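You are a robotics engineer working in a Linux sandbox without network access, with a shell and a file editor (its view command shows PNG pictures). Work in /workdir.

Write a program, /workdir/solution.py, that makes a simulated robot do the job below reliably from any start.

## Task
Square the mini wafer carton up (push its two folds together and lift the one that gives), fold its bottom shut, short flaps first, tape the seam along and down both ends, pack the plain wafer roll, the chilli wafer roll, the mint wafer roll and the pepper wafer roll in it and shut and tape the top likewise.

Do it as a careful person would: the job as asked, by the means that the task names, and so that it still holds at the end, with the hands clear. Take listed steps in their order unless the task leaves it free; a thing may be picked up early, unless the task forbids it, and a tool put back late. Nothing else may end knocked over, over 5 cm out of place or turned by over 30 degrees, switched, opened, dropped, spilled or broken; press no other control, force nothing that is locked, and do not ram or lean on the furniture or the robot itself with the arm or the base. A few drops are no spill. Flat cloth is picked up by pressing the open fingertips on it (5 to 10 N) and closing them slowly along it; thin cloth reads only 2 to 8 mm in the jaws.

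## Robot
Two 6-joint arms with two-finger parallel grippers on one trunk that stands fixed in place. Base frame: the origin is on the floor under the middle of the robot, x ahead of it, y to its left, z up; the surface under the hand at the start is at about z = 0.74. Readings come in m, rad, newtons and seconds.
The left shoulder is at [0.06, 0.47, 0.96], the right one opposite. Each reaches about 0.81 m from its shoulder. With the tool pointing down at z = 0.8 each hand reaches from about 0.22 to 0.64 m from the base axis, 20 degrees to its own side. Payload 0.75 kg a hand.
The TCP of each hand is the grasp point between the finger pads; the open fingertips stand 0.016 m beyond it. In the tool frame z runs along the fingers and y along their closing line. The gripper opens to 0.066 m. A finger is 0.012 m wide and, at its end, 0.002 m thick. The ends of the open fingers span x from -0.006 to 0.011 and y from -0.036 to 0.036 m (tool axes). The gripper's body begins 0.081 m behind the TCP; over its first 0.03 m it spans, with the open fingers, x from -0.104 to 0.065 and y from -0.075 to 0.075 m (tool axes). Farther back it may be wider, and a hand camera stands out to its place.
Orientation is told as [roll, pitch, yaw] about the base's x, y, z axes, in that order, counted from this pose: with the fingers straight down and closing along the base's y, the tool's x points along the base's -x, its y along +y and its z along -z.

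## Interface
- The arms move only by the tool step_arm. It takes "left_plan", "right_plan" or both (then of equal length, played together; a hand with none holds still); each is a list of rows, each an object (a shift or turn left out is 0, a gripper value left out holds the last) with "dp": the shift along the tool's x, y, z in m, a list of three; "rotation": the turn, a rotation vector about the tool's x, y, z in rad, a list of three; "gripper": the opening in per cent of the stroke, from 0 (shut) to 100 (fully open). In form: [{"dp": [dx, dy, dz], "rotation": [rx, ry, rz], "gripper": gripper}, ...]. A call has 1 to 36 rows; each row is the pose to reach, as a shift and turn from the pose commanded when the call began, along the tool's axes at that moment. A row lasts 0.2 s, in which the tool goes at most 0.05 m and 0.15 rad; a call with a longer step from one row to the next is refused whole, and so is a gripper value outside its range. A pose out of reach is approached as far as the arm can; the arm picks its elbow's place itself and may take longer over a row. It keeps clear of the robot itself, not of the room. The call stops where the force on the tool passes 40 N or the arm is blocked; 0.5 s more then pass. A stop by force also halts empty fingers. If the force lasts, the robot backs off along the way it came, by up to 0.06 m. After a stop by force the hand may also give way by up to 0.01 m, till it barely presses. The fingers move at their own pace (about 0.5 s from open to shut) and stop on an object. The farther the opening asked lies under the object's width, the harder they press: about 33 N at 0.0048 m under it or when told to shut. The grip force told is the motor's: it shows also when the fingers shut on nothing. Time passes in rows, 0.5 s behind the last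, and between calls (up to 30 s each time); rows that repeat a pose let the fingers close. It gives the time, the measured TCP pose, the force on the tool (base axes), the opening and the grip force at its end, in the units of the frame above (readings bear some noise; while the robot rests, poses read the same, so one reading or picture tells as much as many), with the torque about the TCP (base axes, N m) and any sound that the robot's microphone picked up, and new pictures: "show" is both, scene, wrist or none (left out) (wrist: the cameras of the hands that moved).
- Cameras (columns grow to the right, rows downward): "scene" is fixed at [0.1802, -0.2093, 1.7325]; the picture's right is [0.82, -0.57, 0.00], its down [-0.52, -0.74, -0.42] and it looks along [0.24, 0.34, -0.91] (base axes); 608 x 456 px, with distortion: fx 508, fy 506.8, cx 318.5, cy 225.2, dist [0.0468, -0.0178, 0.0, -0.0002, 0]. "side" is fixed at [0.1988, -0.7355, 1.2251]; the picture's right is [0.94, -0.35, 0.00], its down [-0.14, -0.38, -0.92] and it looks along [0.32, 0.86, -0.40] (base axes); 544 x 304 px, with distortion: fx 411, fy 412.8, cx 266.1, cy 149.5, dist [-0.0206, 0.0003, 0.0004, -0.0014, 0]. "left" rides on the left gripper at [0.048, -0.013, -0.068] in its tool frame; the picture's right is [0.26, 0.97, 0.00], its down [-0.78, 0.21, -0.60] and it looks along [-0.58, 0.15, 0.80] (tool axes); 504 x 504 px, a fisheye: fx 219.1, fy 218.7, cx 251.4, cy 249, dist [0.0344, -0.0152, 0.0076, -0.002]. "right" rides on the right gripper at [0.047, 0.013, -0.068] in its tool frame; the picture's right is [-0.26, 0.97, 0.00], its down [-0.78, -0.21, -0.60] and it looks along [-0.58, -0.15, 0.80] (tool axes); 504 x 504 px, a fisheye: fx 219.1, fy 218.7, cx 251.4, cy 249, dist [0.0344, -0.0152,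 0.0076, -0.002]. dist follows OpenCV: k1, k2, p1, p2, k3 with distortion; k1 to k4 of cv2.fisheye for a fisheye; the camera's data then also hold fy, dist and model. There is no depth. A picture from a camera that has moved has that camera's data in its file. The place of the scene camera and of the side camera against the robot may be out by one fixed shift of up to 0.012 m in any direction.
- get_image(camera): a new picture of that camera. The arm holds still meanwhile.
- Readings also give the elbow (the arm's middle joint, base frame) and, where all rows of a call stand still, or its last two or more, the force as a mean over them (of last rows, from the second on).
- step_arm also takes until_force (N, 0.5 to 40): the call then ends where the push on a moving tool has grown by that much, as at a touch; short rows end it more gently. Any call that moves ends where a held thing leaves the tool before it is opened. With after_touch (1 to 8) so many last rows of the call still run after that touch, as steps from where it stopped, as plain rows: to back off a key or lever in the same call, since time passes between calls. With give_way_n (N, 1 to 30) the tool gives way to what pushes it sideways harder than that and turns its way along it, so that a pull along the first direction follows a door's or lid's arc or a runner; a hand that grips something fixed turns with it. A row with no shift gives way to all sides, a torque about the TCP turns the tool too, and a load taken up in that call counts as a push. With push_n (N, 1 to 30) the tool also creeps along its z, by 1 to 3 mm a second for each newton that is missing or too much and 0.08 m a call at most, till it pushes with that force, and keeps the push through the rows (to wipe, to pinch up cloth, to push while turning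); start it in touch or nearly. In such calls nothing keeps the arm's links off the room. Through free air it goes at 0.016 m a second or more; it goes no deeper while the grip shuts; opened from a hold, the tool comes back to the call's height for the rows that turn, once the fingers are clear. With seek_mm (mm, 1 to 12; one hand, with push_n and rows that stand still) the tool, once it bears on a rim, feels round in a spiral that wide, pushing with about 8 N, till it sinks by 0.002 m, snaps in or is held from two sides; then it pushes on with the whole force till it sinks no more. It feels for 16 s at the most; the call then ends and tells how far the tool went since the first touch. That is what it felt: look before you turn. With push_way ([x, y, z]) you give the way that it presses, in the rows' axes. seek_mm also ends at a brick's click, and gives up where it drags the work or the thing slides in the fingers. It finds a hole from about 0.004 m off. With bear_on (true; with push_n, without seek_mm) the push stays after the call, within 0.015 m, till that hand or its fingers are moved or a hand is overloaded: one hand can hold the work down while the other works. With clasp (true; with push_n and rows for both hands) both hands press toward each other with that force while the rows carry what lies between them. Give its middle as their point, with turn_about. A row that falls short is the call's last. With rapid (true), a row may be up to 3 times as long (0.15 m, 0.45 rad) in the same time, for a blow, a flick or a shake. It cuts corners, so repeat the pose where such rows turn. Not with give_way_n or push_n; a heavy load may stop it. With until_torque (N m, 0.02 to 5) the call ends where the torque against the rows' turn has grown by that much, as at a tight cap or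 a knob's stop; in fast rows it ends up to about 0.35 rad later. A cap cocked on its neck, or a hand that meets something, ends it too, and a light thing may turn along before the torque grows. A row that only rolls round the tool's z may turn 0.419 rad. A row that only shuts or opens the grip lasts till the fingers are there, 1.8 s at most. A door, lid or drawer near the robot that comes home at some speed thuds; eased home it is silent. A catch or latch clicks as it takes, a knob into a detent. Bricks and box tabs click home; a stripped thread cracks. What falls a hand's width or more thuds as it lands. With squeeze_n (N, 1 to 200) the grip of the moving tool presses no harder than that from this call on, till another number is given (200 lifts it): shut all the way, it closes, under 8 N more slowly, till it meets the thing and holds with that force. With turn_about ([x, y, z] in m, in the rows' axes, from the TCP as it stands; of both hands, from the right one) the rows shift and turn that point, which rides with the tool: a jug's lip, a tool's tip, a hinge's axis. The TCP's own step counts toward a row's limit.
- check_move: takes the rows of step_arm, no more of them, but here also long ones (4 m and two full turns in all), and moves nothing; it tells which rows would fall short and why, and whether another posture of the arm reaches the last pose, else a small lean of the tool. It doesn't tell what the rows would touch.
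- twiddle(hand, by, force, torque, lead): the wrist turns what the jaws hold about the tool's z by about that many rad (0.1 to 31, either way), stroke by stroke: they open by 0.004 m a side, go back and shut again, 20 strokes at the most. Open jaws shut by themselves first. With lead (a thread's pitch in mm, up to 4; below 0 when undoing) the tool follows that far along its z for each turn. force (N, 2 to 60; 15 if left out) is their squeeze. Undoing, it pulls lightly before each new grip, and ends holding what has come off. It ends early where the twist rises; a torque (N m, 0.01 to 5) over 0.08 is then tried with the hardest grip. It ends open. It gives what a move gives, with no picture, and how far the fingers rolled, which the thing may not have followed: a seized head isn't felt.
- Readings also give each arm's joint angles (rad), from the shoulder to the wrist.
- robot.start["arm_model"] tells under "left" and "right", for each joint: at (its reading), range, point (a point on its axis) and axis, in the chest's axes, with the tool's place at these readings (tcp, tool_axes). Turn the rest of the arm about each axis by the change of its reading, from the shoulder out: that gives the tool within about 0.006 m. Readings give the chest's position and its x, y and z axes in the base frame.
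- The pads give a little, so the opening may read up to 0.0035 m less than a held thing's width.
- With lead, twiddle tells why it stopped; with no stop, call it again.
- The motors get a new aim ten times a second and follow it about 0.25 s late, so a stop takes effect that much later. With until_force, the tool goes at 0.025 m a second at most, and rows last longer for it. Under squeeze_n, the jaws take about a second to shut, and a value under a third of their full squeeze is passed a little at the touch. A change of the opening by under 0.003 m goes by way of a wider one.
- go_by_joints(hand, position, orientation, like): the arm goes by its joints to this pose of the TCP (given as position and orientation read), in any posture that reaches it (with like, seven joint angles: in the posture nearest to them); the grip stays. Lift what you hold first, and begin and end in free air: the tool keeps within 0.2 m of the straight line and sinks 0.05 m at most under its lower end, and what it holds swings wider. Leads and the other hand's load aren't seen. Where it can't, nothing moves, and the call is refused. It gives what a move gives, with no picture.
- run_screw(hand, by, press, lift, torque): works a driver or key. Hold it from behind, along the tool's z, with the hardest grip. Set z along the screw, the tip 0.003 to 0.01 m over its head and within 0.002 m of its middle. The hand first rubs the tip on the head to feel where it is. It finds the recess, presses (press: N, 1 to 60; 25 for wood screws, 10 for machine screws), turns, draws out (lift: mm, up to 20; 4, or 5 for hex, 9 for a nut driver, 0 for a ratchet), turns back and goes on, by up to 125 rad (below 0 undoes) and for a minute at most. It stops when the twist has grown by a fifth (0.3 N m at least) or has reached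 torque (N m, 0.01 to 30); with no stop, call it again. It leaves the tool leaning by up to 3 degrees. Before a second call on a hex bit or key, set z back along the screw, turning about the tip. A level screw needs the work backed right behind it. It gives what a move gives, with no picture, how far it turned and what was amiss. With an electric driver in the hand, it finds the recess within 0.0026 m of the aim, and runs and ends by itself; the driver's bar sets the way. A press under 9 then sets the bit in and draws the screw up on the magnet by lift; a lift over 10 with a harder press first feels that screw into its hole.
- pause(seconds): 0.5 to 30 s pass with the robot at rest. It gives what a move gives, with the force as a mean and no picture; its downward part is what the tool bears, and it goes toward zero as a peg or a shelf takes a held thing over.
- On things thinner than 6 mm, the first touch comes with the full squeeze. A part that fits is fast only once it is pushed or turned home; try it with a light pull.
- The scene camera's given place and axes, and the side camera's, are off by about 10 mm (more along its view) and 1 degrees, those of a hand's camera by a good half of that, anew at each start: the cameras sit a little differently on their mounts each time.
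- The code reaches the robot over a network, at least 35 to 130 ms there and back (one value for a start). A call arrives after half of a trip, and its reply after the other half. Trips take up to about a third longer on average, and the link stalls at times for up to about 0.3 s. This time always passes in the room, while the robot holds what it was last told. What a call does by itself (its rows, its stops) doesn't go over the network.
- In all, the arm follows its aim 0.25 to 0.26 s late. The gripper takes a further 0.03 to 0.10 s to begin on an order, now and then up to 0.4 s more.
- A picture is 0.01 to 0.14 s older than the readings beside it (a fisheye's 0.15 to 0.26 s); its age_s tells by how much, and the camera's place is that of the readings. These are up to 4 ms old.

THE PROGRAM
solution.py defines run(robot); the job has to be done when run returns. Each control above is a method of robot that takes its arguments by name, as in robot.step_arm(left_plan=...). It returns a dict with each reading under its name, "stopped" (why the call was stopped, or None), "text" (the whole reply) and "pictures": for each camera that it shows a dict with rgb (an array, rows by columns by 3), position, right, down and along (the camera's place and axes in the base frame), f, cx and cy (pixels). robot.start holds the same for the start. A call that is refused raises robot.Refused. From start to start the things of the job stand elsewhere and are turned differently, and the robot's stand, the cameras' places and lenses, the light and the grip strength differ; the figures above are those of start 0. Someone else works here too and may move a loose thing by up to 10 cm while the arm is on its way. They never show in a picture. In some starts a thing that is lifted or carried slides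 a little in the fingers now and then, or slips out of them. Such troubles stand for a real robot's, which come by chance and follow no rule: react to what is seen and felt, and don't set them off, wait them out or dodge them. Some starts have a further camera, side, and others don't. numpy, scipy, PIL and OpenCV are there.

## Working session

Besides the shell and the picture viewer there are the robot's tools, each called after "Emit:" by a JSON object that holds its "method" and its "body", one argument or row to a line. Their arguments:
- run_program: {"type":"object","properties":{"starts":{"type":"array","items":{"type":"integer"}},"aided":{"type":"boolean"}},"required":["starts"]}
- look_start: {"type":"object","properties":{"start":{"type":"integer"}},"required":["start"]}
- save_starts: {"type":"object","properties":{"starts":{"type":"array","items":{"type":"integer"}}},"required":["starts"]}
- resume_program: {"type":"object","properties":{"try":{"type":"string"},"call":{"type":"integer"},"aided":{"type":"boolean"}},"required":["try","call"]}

Start 0 reads:
time: 0.0
left_position: [0.3174, 0.3935, 1.0341]
left_orientation: [0.002, 0.005, -0.004]
left_wrist_force: [0.1, -0.3, 0.0]
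left_moment: [0.03, 0.03, 0.01]
left_finger_gap: 0.066
left_finger_force: 0.1
left_joint angles: [0.29, -0.29, 0.0, 1.963, 0.0, 1.475, 0.286]
left_elbow: [0.0314, 0.4786, 1.263]
right_position: [0.289, 0.022, 0.9841]
right_orientation: [-0.014, 0.005, 0.002]
right_wrist_force: [0.6, 0.1, -0.7]
right_moment: [0.0, 0.02, 0.0]
right_finger_gap: 0.066
right_finger_force: 0.0
right_joint angles: [1.136, 0.759, 0.0, 0.654, 0.0, 1.745, 1.133]
right_elbow: [0.164, -0.2426, 1.1369]
chest position: [0.0002, 0.0002, 0.9599]
chest axes: [[1.0, 0.0, 0.0], [0.0, 1.0, 0.0], [0.0, 0.0, 1.0]]
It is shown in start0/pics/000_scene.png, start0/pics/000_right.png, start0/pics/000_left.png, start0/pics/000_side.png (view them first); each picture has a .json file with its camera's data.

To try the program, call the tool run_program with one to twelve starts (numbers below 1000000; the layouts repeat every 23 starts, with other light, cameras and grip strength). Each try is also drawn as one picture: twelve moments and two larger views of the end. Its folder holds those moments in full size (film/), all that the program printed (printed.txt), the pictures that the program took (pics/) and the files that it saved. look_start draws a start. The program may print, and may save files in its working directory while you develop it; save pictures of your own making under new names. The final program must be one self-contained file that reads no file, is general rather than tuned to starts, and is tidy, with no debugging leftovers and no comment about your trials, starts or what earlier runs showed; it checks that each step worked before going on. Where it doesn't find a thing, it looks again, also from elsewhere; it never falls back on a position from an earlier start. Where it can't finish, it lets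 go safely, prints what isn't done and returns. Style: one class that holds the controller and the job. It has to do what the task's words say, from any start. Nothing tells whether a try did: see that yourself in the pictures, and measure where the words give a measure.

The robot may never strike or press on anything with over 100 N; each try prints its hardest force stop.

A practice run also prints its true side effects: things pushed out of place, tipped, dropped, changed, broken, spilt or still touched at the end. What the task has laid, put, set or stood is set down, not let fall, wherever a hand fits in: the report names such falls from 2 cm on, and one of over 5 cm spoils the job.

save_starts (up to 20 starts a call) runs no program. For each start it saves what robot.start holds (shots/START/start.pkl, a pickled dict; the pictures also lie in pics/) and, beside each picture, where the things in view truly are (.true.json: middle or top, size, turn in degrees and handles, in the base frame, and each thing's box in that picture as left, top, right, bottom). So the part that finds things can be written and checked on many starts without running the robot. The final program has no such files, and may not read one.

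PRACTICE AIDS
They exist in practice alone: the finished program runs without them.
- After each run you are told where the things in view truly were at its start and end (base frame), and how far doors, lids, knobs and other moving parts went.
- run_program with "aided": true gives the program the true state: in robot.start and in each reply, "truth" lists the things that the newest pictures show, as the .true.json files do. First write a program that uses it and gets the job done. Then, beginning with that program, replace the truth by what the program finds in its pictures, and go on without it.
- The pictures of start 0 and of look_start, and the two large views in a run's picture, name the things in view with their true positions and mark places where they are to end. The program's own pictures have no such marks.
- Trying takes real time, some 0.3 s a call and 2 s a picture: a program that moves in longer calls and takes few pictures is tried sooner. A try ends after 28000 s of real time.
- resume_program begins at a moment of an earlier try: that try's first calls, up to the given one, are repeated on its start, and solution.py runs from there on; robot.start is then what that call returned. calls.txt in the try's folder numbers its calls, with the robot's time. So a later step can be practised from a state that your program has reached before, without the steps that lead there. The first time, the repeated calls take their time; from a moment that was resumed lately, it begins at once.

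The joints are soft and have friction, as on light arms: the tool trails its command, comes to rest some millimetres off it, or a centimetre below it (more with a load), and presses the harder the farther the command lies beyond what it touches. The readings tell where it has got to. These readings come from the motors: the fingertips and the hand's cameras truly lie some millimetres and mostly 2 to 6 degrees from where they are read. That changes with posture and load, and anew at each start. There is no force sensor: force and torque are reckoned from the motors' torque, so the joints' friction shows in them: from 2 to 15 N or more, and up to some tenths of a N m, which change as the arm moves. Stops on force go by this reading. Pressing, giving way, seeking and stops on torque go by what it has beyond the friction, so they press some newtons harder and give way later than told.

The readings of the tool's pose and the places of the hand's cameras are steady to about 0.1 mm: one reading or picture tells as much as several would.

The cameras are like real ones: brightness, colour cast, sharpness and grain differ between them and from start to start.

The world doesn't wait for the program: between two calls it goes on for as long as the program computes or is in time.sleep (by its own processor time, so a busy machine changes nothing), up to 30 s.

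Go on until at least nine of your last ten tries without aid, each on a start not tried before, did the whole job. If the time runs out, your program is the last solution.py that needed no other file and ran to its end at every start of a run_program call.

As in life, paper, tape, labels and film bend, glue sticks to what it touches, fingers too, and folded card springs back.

```bash
cd /workdir; ls -laR . | head -50; nproc; free -g; python3 -V; cat start0/pics/*.json
```

```text
.:
total 16
drwxr-xr-x  4 agent agent 4096 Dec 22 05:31 .
drwxr-xr-x 22 root  root  4096 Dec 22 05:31 ..
drwxr-xr-x  2 agent agent 4096 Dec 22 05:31 pics
drwxr-xr-x  3 agent agent 4096 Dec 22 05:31 start0

./pics:
total 8
drwxr-xr-x 2 agent agent 4096 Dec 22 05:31 .
drwxr-xr-x 4 agent agent 4096 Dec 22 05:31 ..

./start0:
total 12
drwxr-xr-x 3 agent agent 4096 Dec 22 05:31 .
drwxr-xr-x 4 agent agent 4096 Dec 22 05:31 ..
drwxr-xr-x 2 agent agent 4096 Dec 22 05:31 pics

./start0/pics:
total 1232
drwxr-xr-x 2 agent agent   4096 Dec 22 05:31 .
drwxr-xr-x 3 agent agent   4096 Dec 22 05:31 ..
-rw-r--r-- 1 agent agent    272 Jan  1  1970 000_left.json
-rw-r--r-- 1 agent agent 305017 Jan  1  1970 000_left.png
-rw-r--r-- 1 agent agent    275 Jan  1  1970 000_right.json
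-rw-r--r-- 1 agent agent 316542 Jan  1  1970 000_right.png
-rw-r--r-- 1 agent agent    274 Jan  1  1970 000_scene.json
-rw-r--r-- 1 agent agent 374620 Jan  1  1970 000_scene.png
-rw-r--r-- 1 agent agent    276 Jan  1  1970 000_side.json
-rw-r--r-- 1 agent agent 233350 Jan  1  1970 000_side.png
2
               total        used        free      shared  buff/cache   available
Mem:               3           0           3           0           0           3
Swap:              0           0           0
Python 3.13.15
{"position": [0.2698, 0.3815, 1.102], "right": [-0.2529, 0.9675, 0.0038], "down": [0.7793, 0.2014, 0.5935], "along": [0.5734, 0.153, -0.8049], "f": 219.1, "cx": 251.4, "cy": 249.0, "fy": 218.7, "dist": [0.0344, -0.0152, 0.0076, -0.002], "model": "fisheye", "age_s": 0.233}{"position": [0.2418, 0.0357, 1.0526], "right": [0.255, 0.9668, -0.0151], "down": [0.7795, -0.1963, 0.5948], "along": [0.5721, -0.1634, -0.8037], "f": 219.1, "cx": 251.4, "cy": 249.0, "fy": 218.7, "dist": [0.0344, -0.0152, 0.0076, -0.002], "model": "fisheye", "age_s": 0.217}{"position": [0.1802, -0.2093, 1.7325], "right": [0.8189, -0.574, 0.0], "down": [-0.5219, -0.7446, -0.4161], "along": [0.2388, 0.3407, -0.9093], "f": 508.0, "cx": 318.5, "cy": 225.2, "fy": 506.8, "dist": [0.0468, -0.0178, 0.0, -0.0002, 0], "model": "radial", "age_s": 0.028}{"position": [0.1988, -0.7355, 1.2251], "right": [0.9359, -0.3524, 0.0], "down": [-0.142, -0.3771, -0.9152], "along": [0.3225, 0.8565, -0.403], "f": 411.0, "cx": 266.1, "cy": 149.5, "fy": 412.8, "dist": [-0.0206, 0.0003, 0.0004, -0.0014, 0], "model": "radial", "age_s": 0.041}
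```

View /workdir/start0/pics/000_scene.png

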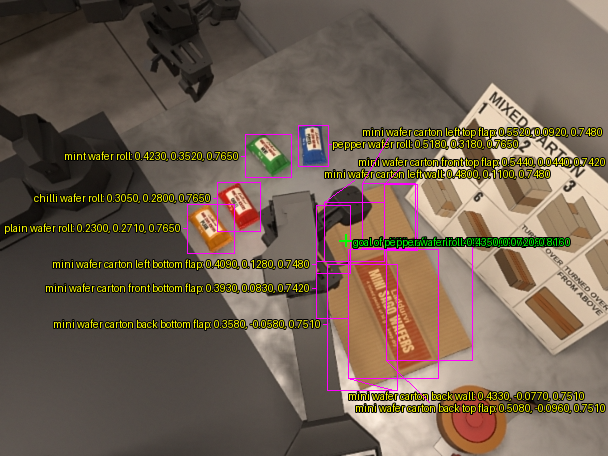

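View /workdir/start0/pics/000_right.png

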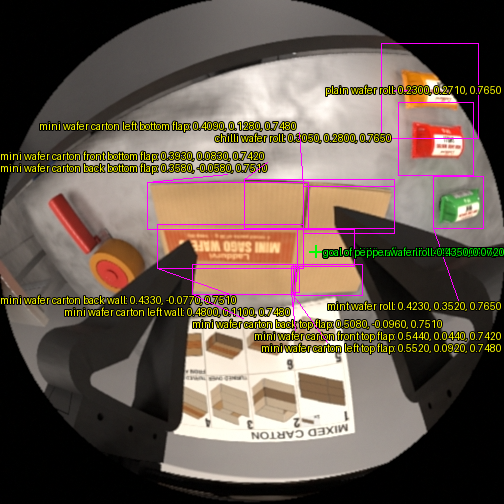

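View /workdir/start0/pics/000_left.png

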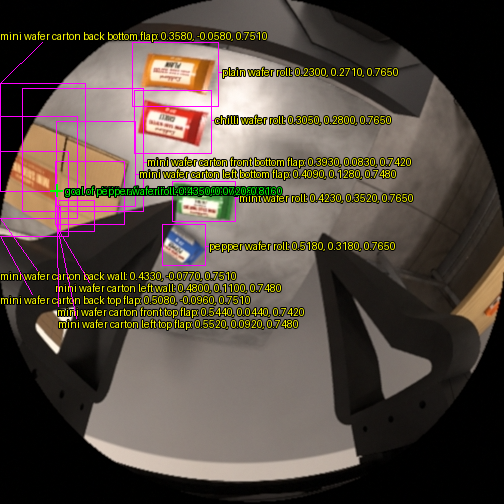

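View /workdir/start0/pics/000_side.png

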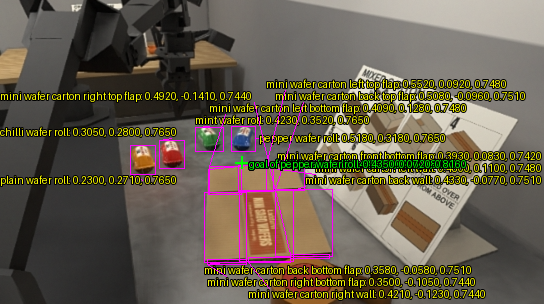

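Emit:
{"method": "save_starts", "body": {
  "starts": [0,1,2,3,4,5,6,7,8,9,10,11]
}}

```text
shots/0: start.pkl, pics/000_scene.true.json, pics/000_right.true.json, pics/000_left.true.json, pics/000_side.true.json
shots/1: start.pkl, pics/000_scene.true.json, pics/000_right.true.json, pics/000_left.true.json, pics/000_side.true.json
shots/2: start.pkl, pics/000_scene.true.json, pics/000_right.true.json, pics/000_left.true.json, pics/000_side.true.json
shots/3: start.pkl, pics/000_scene.true.json, pics/000_right.true.json, pics/000_left.true.json, pics/000_side.true.json
shots/4: start.pkl, pics/000_scene.true.json, pics/000_right.true.json, pics/000_left.true.json, pics/000_side.true.json
shots/5: start.pkl, pics/000_scene.true.json, pics/000_right.true.json, pics/000_left.true.json, pics/000_side.true.json
shots/6: start.pkl, pics/000_scene.true.json, pics/000_right.true.json, pics/000_left.true.json, pics/000_side.true.json
shots/7: start.pkl, pics/000_scene.true.json, pics/000_right.true.json, pics/000_left.true.json, pics/000_side.true.json
shots/8: start.pkl, pics/000_scene.true.json, pics/000_right.true.json, pics/000_left.true.json, pics/000_side.true.json
shots/9: start.pkl, pics/000_scene.true.json, pics/000_right.true.json, pics/000_left.true.json, pics/000_side.true.json
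shots/10: start.pkl, pics/000_scene.true.json, pics/000_right.true.json, pics/000_left.true.json, pics/000_side.true.json
shots/11: start.pkl, pics/000_scene.true.json, pics/000_right.true.json, pics/000_left.true.json, pics/000_side.true.json
```

Emit:
{"method": "save_starts", "body": {
  "starts": [12,13,14,15,16,17,18,19,20,21,22]
}}

```text
shots/12: start.pkl, pics/000_scene.true.json, pics/000_right.true.json, pics/000_left.true.json, pics/000_side.true.json
shots/13: start.pkl, pics/000_scene.true.json, pics/000_right.true.json, pics/000_left.true.json, pics/000_side.true.json
shots/14: start.pkl, pics/000_scene.true.json, pics/000_right.true.json, pics/000_left.true.json, pics/000_side.true.json
shots/15: start.pkl, pics/000_scene.true.json, pics/000_right.true.json, pics/000_left.true.json, pics/000_side.true.json
shots/16: start.pkl, pics/000_scene.true.json, pics/000_right.true.json, pics/000_left.true.json, pics/000_side.true.json
shots/17: start.pkl, pics/000_scene.true.json, pics/000_right.true.json, pics/000_left.true.json, pics/000_side.true.json
shots/18: start.pkl, pics/000_scene.true.json, pics/000_right.true.json, pics/000_left.true.json, pics/000_side.true.json
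shots/19: start.pkl, pics/000_scene.true.json, pics/000_right.true.json, pics/000_left.true.json, pics/000_side.true.json
shots/20: start.pkl, pics/000_scene.true.json, pics/000_right.true.json, pics/000_left.true.json, pics/000_side.true.json
shots/21: start.pkl, pics/000_scene.true.json, pics/000_right.true.json, pics/000_left.true.json, pics/000_side.true.json
shots/22: start.pkl, pics/000_scene.true.json, pics/000_right.true.json, pics/000_left.true.json, pics/000_side.true.json
```

```bash
cd /workdir; ls -R shots/0; cat shots/0/pics/000_scene.true.json; echo; python3 -c "
import pickle
s=pickle.load(open('shots/0/start.pkl','rb'))
for k,v in s.items():
    if k=='pictures':
        for c,p in v.items(): print(c,{a:(b if a!='rgb' else b.shape) for a,b in p.items()})
    else: print(k,':',v)
"; pip list 2>/dev/null
```

```text
shots/0:
pics
start.pkl

shots/0/pics:
000_left.json
000_left.png
000_left.true.json
000_right.json
000_right.png
000_right.true.json
000_scene.json
000_scene.png
000_scene.true.json
000_side.json
000_side.png
000_side.true.json
{"time_s": 0.0, "things": [{"name": "plain wafer roll", "centre": [0.23, 0.271, 0.765], "size": [0.102, 0.052, 0.05], "yaw": -89.0, "tilt": 0, "foot_top_z": [0.74, 0.79], "box": [187, 204, 234, 253]}, {"name": "mini wafer carton inside", "top": [0.435, 0.072, 0.816], "size": [0.228, 0.133], "yaw": -104.0}, {"name": "chilli wafer roll", "centre": [0.305, 0.28, 0.765], "size": [0.102, 0.052, 0.05], "yaw": -93.0, "tilt": 0, "foot_top_z": [0.74, 0.79], "box": [217, 182, 260, 231]}, {"name": "mint wafer roll", "centre": [0.423, 0.352, 0.765], "size": [0.102, 0.052, 0.05], "yaw": -86.0, "tilt": 0, "foot_top_z": [0.74, 0.79], "box": [245, 134, 291, 177]}, {"name": "pepper wafer roll", "centre": [0.518, 0.318, 0.765], "size":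 [0.102, 0.052, 0.05], "yaw": -118.0, "tilt": 0, "foot_top_z": [0.74, 0.79], "box": [298, 125, 328, 166]}, {"name": "mini wafer carton back bottom flap", "centre": [0.358, -0.058, 0.751], "handles": [[0.32, -0.088, 0.751]], "moves": "turns", "axis": [-0.25, -0.97, 0.0], "pivot": [0.393, -0.067, 0.751], "now": 0.0, "shut_open": [90.0, 0.0], "box": [327, 264, 397, 390]}, {"name": "mini wafer carton front bottom flap", "centre": [0.393, 0.083, 0.742], "handles": [[0.375, 0.128, 0.742]], "moves": "turns", "axis": [0.25, 0.97, 0.0], "pivot": [0.429, 0.074, 0.742], "now": 0.0, "shut_open": [90.0, 0.0], "box": [316, 261, 348, 318]}, {"name": "mini wafer carton right bottom flap", "centre": [0.35, -0.105, 0.744], "handles": [[0.328, -0.075, 0.743]], "moves": "turns", "axis": [0.25, 0.97, -0.03], "pivot": [0.385, -0.114, 0.744], "now": -0.0, "shut_open": [90.0, 0.0]}, {"name": "mini wafer carton left bottom flap", "centre": [0.409, 0.128, 0.748], "handles": [[0.376, 0.113, 0.749]], "moves": "turns", "axis": [-0.25, -0.97, 0.03], "pivot": [0.445, 0.119, 0.748], "now": 0.0, "shut_open": [90.0, 0.0], "box": [316, 205, 350, 273]}, {"name": "mini wafer carton back wall", "centre": [0.433, -0.077, 0.751], "moves": "turns", "axis": [-0.97, 0.25, 0.0], "pivot": [0.403, -0.193, 0.749], "now": 178.0, "shut_open": [90.0, 0.0], "box": [348, 249, 438, 378]}, {"name": "mini wafer carton right wall", "centre": [0.421, -0.123, 0.744], "moves": "turns", "axis": [-0.97, 0.25, 0.0], "pivot": [0.439, -0.053, 0.743], "now": 2.0, "shut_open": [90.0, 0.0]}, {"name": "mini wafer carton left wall", "centre": [0.48, 0.11, 0.748], "moves": "turns", "axis": [-0.97, 0.25, 0.0], "pivot": [0.462, 0.039, 0.749], "now": 2.0, "shut_open": [90.0, 0.0], "box": [324, 202, 384, 261]}, {"name": "mini wafer carton back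 top flap", "centre": [0.508, -0.096, 0.751], "handles": [[0.536, -0.103, 0.751]], "moves": "turns", "axis": [0.25, 0.97, 0.0], "pivot": [0.472, -0.087, 0.751], "now": 0.0, "shut_open": [90.0, 0.0], "box": [386, 239, 472, 360]}, {"name": "mini wafer carton right top flap", "centre": [0.492, -0.141, 0.744], "handles": [[0.52, -0.148, 0.744]], "moves": "turns", "axis": [-0.25, -0.97, 0.03], "pivot": [0.457, -0.132, 0.744], "now": -0.0, "shut_open": [90.0, 0.0]}, {"name": "mini wafer carton front top flap", "centre": [0.544, 0.044, 0.742], "handles": [[0.571, 0.037, 0.742]], "moves": "turns", "axis": [-0.25, -0.97, 0.0], "pivot": [0.508, 0.054, 0.742], "now": 0.0, "shut_open": [90.0, 0.0], "box": [384, 184, 417, 250]}, {"name": "mini wafer carton left top flap", "centre": [0.552, 0.092, 0.748], "handles": [[0.579, 0.085, 0.748]], "moves": "turns", "axis": [0.25, 0.97, -0.03], "pivot": [0.516, 0.101, 0.748], "now": 0.0, "shut_open": [90.0, 0.0], "box": [362, 183, 415, 248]}]}
stopped : None
text : time: 0.0
left_position: [0.3174, 0.3935, 1.0341]
left_orientation: [0.002, 0.005, -0.004]
left_wrist_force: [0.1, -0.3, 0.0]
left_moment: [0.03, 0.03, 0.01]
left_finger_gap: 0.066
left_finger_force: 0.1
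left_joint angles: [0.29, -0.29, 0.0, 1.963, 0.0, 1.475, 0.286]
left_elbow: [0.0314, 0.4786, 1.263]
right_position: [0.289, 0.022, 0.9841]
right_orientation: [-0.014, 0.005, 0.002]
right_wrist_force: [0.6, 0.1, -0.7]
right_moment: [0.0, 0.02, 0.0]
right_finger_gap: 0.066
right_finger_force: 0.0
right_joint angles: [1.136, 0.759, 0.0, 0.654, 0.0, 1.745, 1.133]
right_elbow: [0.164, -0.2426, 1.1369]
chest position: [0.0002, 0.0002, 0.9599]
chest axes: [[1.0, 0.0, 0.0], [0.0, 1.0, 0.0], [0.0, 0.0, 1.0]]
time : 0.0
left_position : [0.3174, 0.3935, 1.0341]
left_orientation : [0.002, 0.005, -0.004]
left_wrist_force : [0.1, -0.3, 0.0]
left_moment : [0.03, 0.03, 0.01]
left_finger_gap : 0.066
left_finger_force : 0.1
left_joint angles : [0.29, -0.29, 0.0, 1.963, 0.0, 1.475, 0.286]
left_elbow : [0.0314, 0.4786, 1.263]
right_position : [0.289, 0.022, 0.9841]
right_orientation : [-0.014, 0.005, 0.002]
right_wrist_force : [0.6, 0.1, -0.7]
right_moment : [0.0, 0.02, 0.0]
right_finger_gap : 0.066
right_finger_force : 0.0
right_joint angles : [1.136, 0.759, 0.0, 0.654, 0.0, 1.745, 1.133]
right_elbow : [0.164, -0.2426, 1.1369]
chest position : [0.0002, 0.0002, 0.9599]
chest axes : [[1.0, 0.0, 0.0], [0.0, 1.0, 0.0], [0.0, 0.0, 1.0]]
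scene {'position': array([ 0.1802, -0.2093,  1.7325]), 'right': array([ 0.8189, -0.574 ,  0.    ]), 'down': array([-0.5219, -0.7446, -0.4161]), 'along': array([ 0.2388,  0.3407, -0.9093]), 'f': 508.0, 'cx': 318.5, 'cy': 225.2, 'fy': 506.8, 'dist': array([ 0.0468, -0.0178,  0.    , -0.0002,  0.    ]), 'model': 'radial', 'age_s': 0.028, 'rgb': (456, 608, 3)}
right {'position': array([0.2418, 0.0357, 1.0526]), 'right': array([ 0.255 ,  0.9668, -0.0151]), 'down': array([ 0.7795, -0.1963,  0.5948]), 'along': array([ 0.5721, -0.1634, -0.8037]), 'f': 219.1, 'cx': 251.4, 'cy': 249.0, 'fy': 218.7, 'dist': array([ 0.0344, -0.0152,  0.0076, -0.002 ]), 'model': 'fisheye', 'age_s': 0.217, 'rgb': (504, 504, 3)}
left {'position': array([0.2698, 0.3815, 1.102 ]), 'right': array([-0.2529,  0.9675,  0.0038]), 'down': array([0.7793, 0.2014, 0.5935]), 'along': array([ 0.5734,  0.153 , -0.8049]), 'f': 219.1, 'cx': 251.4, 'cy': 249.0, 'fy': 218.7, 'dist': array([ 0.0344, -0.0152,  0.0076, -0.002 ]), 'model': 'fisheye', 'age_s': 0.233, 'rgb': (504, 504, 3)}
side {'position': array([ 0.1988, -0.7355,  1.2251]), 'right': array([ 0.9359, -0.3524,  0.    ]), 'down': array([-0.142 , -0.3771, -0.9152]), 'along': array([ 0.3225,  0.8565, -0.403 ]), 'f': 411.0, 'cx': 266.1, 'cy': 149.5, 'fy': 412.8, 'dist': array([-0.0206,  0.0003,  0.0004, -0.0014,  0.    ]), 'model': 'radial', 'age_s': 0.041, 'rgb': (304, 544, 3)}
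arm_model : {'left': {'at': [0.28972, -0.2906, 0.0, 1.9635, -0.0007, 1.47498, 0.28623], 'range': [[-3.05433, 3.05433], [-1.81514, 1.22173], [0.0, 0.0], [0.03491, 3.10669], [-3.05433, 3.05433], [-1.8326, 2.19911], [-3.05433, 3.05433]], 'point': [[0.06, 0.47, -0.0481], [0.06, 0.47, 0.0], [0.06, 0.47, 0.0], [0.0323, 0.4783, 0.3045], [0.223, 0.4214, 0.2841], [0.3183, 0.393, 0.2739], [0.3177, 0.3933, 0.1692]], 'axis': [[0.0, 0.0, -1.0], [0.2857, 0.9583, 0.0], [0.0, 0.0, 0.0], [0.2857, 0.9583, 0.0], [-0.9533, 0.2842, 0.102], [0.2857, 0.9583, 0.0007], [0.0059, -0.0025, 1.0]], 'slides': [False, False, False, False, False, False, False], 'tcp': [0.3172, 0.3935, 0.0742], 'tool_axes': [[-1.0, 0.0028, 0.0051], [0.0028, 1.0, 0.0025], [-0.0051, 0.0025, -1.0]]}, 'right': {'at': [1.13534, 0.75904, 0.0, 0.6538, 0.00017, 1.74463, 1.13324], 'range': [[-3.05433, 3.05433], [-1.81514, 1.22173], [0.0, 0.0], [0.03491, 3.10669], [-3.05433, 3.05433], [-1.8326, 2.19911], [-3.05433, 3.05433]], 'point': [[0.06, -0.47, -0.048], [0.06, -0.47, 0.0], [0.06, -0.47, 0.0], [0.1653, -0.2436, 0.1767], [0.2486, -0.0645, 0.2081], [0.2903, 0.025, 0.2239], [0.2896, 0.0235, 0.1191]], 'axis': [[0.0, 0.0, 1.0], [-0.9067, 0.4218, 0.0], [0.0, 0.0, 0.0], [-0.9067, 0.4218, 0.0], [0.4165, 0.8954, 0.1574], [-0.9067, 0.4218, 0.0003], [-0.0069, -0.0142, -0.9999]], 'slides': [False, False, False, False, False, False, False], 'tcp': [0.289, 0.0222, 0.0241], 'tool_axes': [[-1.0, -0.0012, 0.0061], [-0.0013, 0.9999, -0.0142], [-0.0061, -0.0142, -0.9999]]}}
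```

```bash
cd /workdir; mkdir -p tmp; cat > tmp/mont.py <<'E'
import sys,pickle,numpy as np,cv2
def mont(ims,cols,scale=1):
    h=max(i.shape[0] for i in ims);w=max(i.shape[1] for i in ims)
    rows=(len(ims)+cols-1)//cols
    M=np.zeros((rows*h,cols*w,3),np.uint8)
    for k,i in enumerate(ims): M[(k//cols)*h:(k//cols)*h+i.shape[0],(k%cols)*w:(k%cols)*w+i.shape[1]]=i
    return cv2.resize(M,None,fx=scale,fy=scale,interpolation=cv2.INTER_CUBIC if scale>1 else cv2.INTER_AREA)
E
python3 -c "
import sys; sys.path.insert(0,'tmp')
from mont import *
S=[pickle.load(open(f'shots/{i}/start.pkl','rb')) for i in range(23)]
for a in range(0,23,6):
    ims=[]
    for i in range(a,min(23,a+6)):
        im=S[i]['pictures']['scene']['rgb'][:,:,::-1].copy(); cv2.putText(im,str(i),(10,30),0,1,(0,255,255),2); ims.append(im)
    cv2.imwrite(f'tmp/sc{a}.png',mont(ims,3))
for c in S[0]['pictures']: cv2.imwrite(f'tmp/s0_{c}.png',cv2.resize(S[0]['pictures'][c]['rgb'][:,:,::-1],None,fx=2.5,fy=2.5,interpolation=cv2.INTER_CUBIC))
for i,s in enumerate(S): print(i,list(s['pictures']),s['pictures']['scene']['position'],s['pictures']['scene']['rgb'].shape,s['left_position'],s['right_position'],s['chest position'])
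"; cat shots/0/pics/000_right.true.json | python3 -c "
import json,sys
for t in json.load(sys.stdin)['things']: print(t)"
```

```text
0 ['scene', 'right', 'left', 'side'] [ 0.1802 -0.2093  1.7325] (456, 608, 3) [0.3174, 0.3935, 1.0341] [0.289, 0.022, 0.9841] [0.0002, 0.0002, 0.9599]
1 ['scene', 'right', 'left', 'side'] [0.1564 0.434  1.9692] (456, 608, 3) [0.3269, 0.393, 0.999] [0.2895, -0.0123, 1.0069] [-0.0002, -0.0, 0.9602]
2 ['scene', 'right', 'left', 'side'] [0.0674 0.1649 2.0447] (456, 608, 3) [0.4209, 0.4181, 0.9836] [0.2882, 0.027, 0.9819] [0.0001, 0.0, 0.9601]
3 ['scene', 'right', 'left', 'side'] [ 0.1847 -0.0081  1.6843] (456, 608, 3) [0.3544, 0.3342, 0.9937] [0.289, 0.0047, 0.9444] [-0.0, -0.0001, 0.9601]
4 ['scene', 'right', 'left', 'side'] [0.2797 0.3259 1.7247] (456, 608, 3) [0.3593, 0.4208, 0.9887] [0.3541, -0.007, 0.9883] [-0.0001, 0.0, 0.96]
5 ['scene', 'right', 'left', 'side'] [-0.0085  0.3131  2.0753] (456, 608, 3) [0.302, 0.395, 1.0296] [0.2847, 0.0502, 0.9439] [-0.0, -0.0, 0.96]
6 ['scene', 'right', 'left', 'side'] [0.1614 0.2454 2.0196] (456, 608, 3) [0.4298, 0.3442, 0.9879] [0.3522, -0.0295, 0.9765] [0.0003, -0.0001, 0.9599]
7 ['scene', 'right', 'left', 'side'] [0.2044 0.1841 1.7349] (456, 608, 3) [0.3252, 0.4066, 1.0288] [0.2893, 0.0037, 0.945] [0.0001, -0.0002, 0.9599]
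8 ['scene', 'right', 'left', 'side'] [0.1812 0.2597 1.7003] (456, 608, 3) [0.3635, 0.368, 1.0183] [0.2895, -0.0048, 0.9972] [-0.0001, 0.0001, 0.96]
9 ['scene', 'right', 'left', 'side'] [0.4509 0.1739 1.726 ] (456, 608, 3) [0.3619, 0.3507, 1.0149] [0.2895, 0.012, 0.9795] [0.0003, 0.0001, 0.9601]
10 ['scene', 'right', 'left', 'side'] [0.2371 0.1619 1.7626] (456, 608, 3) [0.3462, 0.4571, 0.9736] [0.2891, -0.0021, 0.9456] [-0.0001, 0.0001, 0.9601]
11 ['scene', 'right', 'left', 'side'] [0.1645 0.3277 1.6765] (456, 608, 3) [0.3276, 0.3666, 1.0012] [0.2881, 0.0264, 0.9437] [0.0001, 0.0001, 0.96]
12 ['scene', 'right', 'left', 'side'] [0.2266 0.1694 1.7374] (456, 608, 3) [0.4186, 0.3971, 0.9755] [0.2899, 0.0019, 1.0437] [-0.0, -0.0001, 0.9598]
13 ['scene', 'right', 'left', 'side'] [0.2265 0.138  1.7405] (456, 608, 3) [0.3424, 0.3993, 0.9824] [0.2893, 0.0134, 1.0019] [0.0, -0.0, 0.96]
14 ['scene', 'right', 'left', 'side'] [0.1014 0.4001 2.0191] (456, 608, 3) [0.4159, 0.3766, 1.0321] [0.2874, 0.0298, 0.9447] [-0.0001, 0.0001, 0.9599]
15 ['scene', 'right', 'left', 'side'] [0.041  0.1221 1.6826] (456, 608, 3) [0.3398, 0.3802, 0.9732] [0.29, -0.0154, 1.0492] [0.0, 0.0, 0.9599]
16 ['scene', 'right', 'left', 'side'] [0.1897 0.2218 1.7277] (456, 608, 3) [0.4263, 0.4093, 0.9901] [0.2892, 0.0005, 1.0076] [-0.0, 0.0, 0.9601]
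17 ['scene', 'right', 'left', 'side'] [0.1927 0.1085 1.7253] (456, 608, 3) [0.4106, 0.3659, 1.0717] [0.2892, 0.0073, 0.9449] [-0.0, 0.0001, 0.9601]
18 ['scene', 'right', 'left', 'side'] [0.2288 0.0987 1.7357] (456, 608, 3) [0.2907, 0.3769, 1.0456] [0.2887, 0.0113, 0.9444] [0.0001, -0.0, 0.96]
19 ['scene', 'right', 'left', 'side'] [0.1678 0.2307 1.6949] (456, 608, 3) [0.3252, 0.3486, 1.0775] [0.3528, -0.0287, 0.9802] [-0.0001, 0.0, 0.96]
20 ['scene', 'right', 'left', 'side'] [-0.0463  0.0056  2.016 ] (456, 608, 3) [0.2942, 0.3608, 1.0397] [0.3538, -0.0125, 1.0122] [0.0001, -0.0, 0.96]
21 ['scene', 'right', 'left', 'side'] [0.2245 0.2173 1.7079] (456, 608, 3) [0.3721, 0.3449, 1.0312] [0.2889, -0.0112, 0.9457] [-0.0002, -0.0, 0.96]
22 ['scene', 'right', 'left', 'side'] [0.0317 0.3557 2.043 ] (456, 608, 3) [0.3284, 0.4387, 0.9955] [0.2902, 0.0044, 1.0416] [-0.0, 0.0002, 0.96]
{'name': 'plain wafer roll', 'centre': [0.23, 0.271, 0.765], 'size': [0.102, 0.052, 0.05], 'yaw': -89.0, 'tilt': 0, 'foot_top_z': [0.74, 0.79], 'box': [381, 43, 478, 138]}
{'name': 'mini wafer carton inside', 'top': [0.435, 0.072, 0.816], 'size': [0.228, 0.133], 'yaw': -104.0}
{'name': 'chilli wafer roll', 'centre': [0.305, 0.28, 0.765], 'size': [0.102, 0.052, 0.05], 'yaw': -93.0, 'tilt': 0, 'foot_top_z': [0.74, 0.79], 'box': [398, 102, 473, 175]}
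{'name': 'mint wafer roll', 'centre': [0.423, 0.352, 0.765], 'size': [0.102, 0.052, 0.05], 'yaw': -86.0, 'tilt': 0, 'foot_top_z': [0.74, 0.79], 'box': [433, 176, 483, 228]}
{'name': 'pepper wafer roll', 'centre': [0.518, 0.318, 0.765], 'size': [0.102, 0.052, 0.05], 'yaw': -118.0, 'tilt': 0, 'foot_top_z': [0.74, 0.79]}
{'name': 'mini wafer carton back bottom flap', 'centre': [0.358, -0.058, 0.751], 'handles': [[0.32, -0.088, 0.751]], 'moves': 'turns', 'axis': [-0.25, -0.97, 0.0], 'pivot': [0.393, -0.067, 0.751], 'now': 0.0, 'shut_open': [90.0, 0.0], 'box': [147, 182, 308, 229]}
{'name': 'mini wafer carton front bottom flap', 'centre': [0.393, 0.083, 0.742], 'handles': [[0.375, 0.128, 0.742]], 'moves': 'turns', 'axis': [0.25, 0.97, 0.0], 'pivot': [0.429, 0.074, 0.742], 'now': 0.0, 'shut_open': [90.0, 0.0], 'box': [244, 179, 394, 228]}
{'name': 'mini wafer carton right bottom flap', 'centre': [0.35, -0.105, 0.744], 'handles': [[0.328, -0.075, 0.743]], 'moves': 'turns', 'axis': [0.25, 0.97, -0.03], 'pivot': [0.385, -0.114, 0.744], 'now': -0.0, 'shut_open': [90.0, 0.0]}
{'name': 'mini wafer carton left bottom flap', 'centre': [0.409, 0.128, 0.748], 'handles': [[0.376, 0.113, 0.749]], 'moves': 'turns', 'axis': [-0.25, -0.97, 0.03], 'pivot': [0.445, 0.119, 0.748], 'now': 0.0, 'shut_open': [90.0, 0.0], 'box': [303, 186, 394, 233]}
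{'name': 'mini wafer carton back wall', 'centre': [0.433, -0.077, 0.751], 'moves': 'turns', 'axis': [-0.97, 0.25, 0.0], 'pivot': [0.403, -0.193, 0.749], 'now': 178.0, 'shut_open': [90.0, 0.0], 'box': [157, 224, 303, 268]}
{'name': 'mini wafer carton right wall', 'centre': [0.421, -0.123, 0.744], 'moves': 'turns', 'axis': [-0.97, 0.25, 0.0], 'pivot': [0.439, -0.053, 0.743], 'now': 2.0, 'shut_open': [90.0, 0.0]}
{'name': 'mini wafer carton left wall', 'centre': [0.48, 0.11, 0.748], 'moves': 'turns', 'axis': [-0.97, 0.25, 0.0], 'pivot': [0.462, 0.039, 0.749], 'now': 2.0, 'shut_open': [90.0, 0.0], 'box': [297, 229, 354, 266]}
{'name': 'mini wafer carton back top flap', 'centre': [0.508, -0.096, 0.751], 'handles': [[0.536, -0.103, 0.751]], 'moves': 'turns', 'axis': [0.25, 0.97, 0.0], 'pivot': [0.472, -0.087, 0.751], 'now': 0.0, 'shut_open': [90.0, 0.0], 'box': [192, 264, 295, 294]}
{'name': 'mini wafer carton right top flap', 'centre': [0.492, -0.141, 0.744], 'handles': [[0.52, -0.148, 0.744]], 'moves': 'turns', 'axis': [-0.25, -0.97, 0.03], 'pivot': [0.457, -0.132, 0.744], 'now': -0.0, 'shut_open': [90.0, 0.0]}
{'name': 'mini wafer carton front top flap', 'centre': [0.544, 0.044, 0.742], 'handles': [[0.571, 0.037, 0.742]], 'moves': 'turns', 'axis': [-0.25, -0.97, 0.0], 'pivot': [0.508, 0.054, 0.742], 'now': 0.0, 'shut_open': [90.0, 0.0], 'box': [291, 266, 299, 292]}
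{'name': 'mini wafer carton left top flap', 'centre': [0.552, 0.092, 0.748], 'handles': [[0.579, 0.085, 0.748]], 'moves': 'turns', 'axis': [0.25, 0.97, -0.03], 'pivot': [0.516, 0.101, 0.748], 'now': 0.0, 'shut_open': [90.0, 0.0], 'box': [293, 264, 362, 295]}
```

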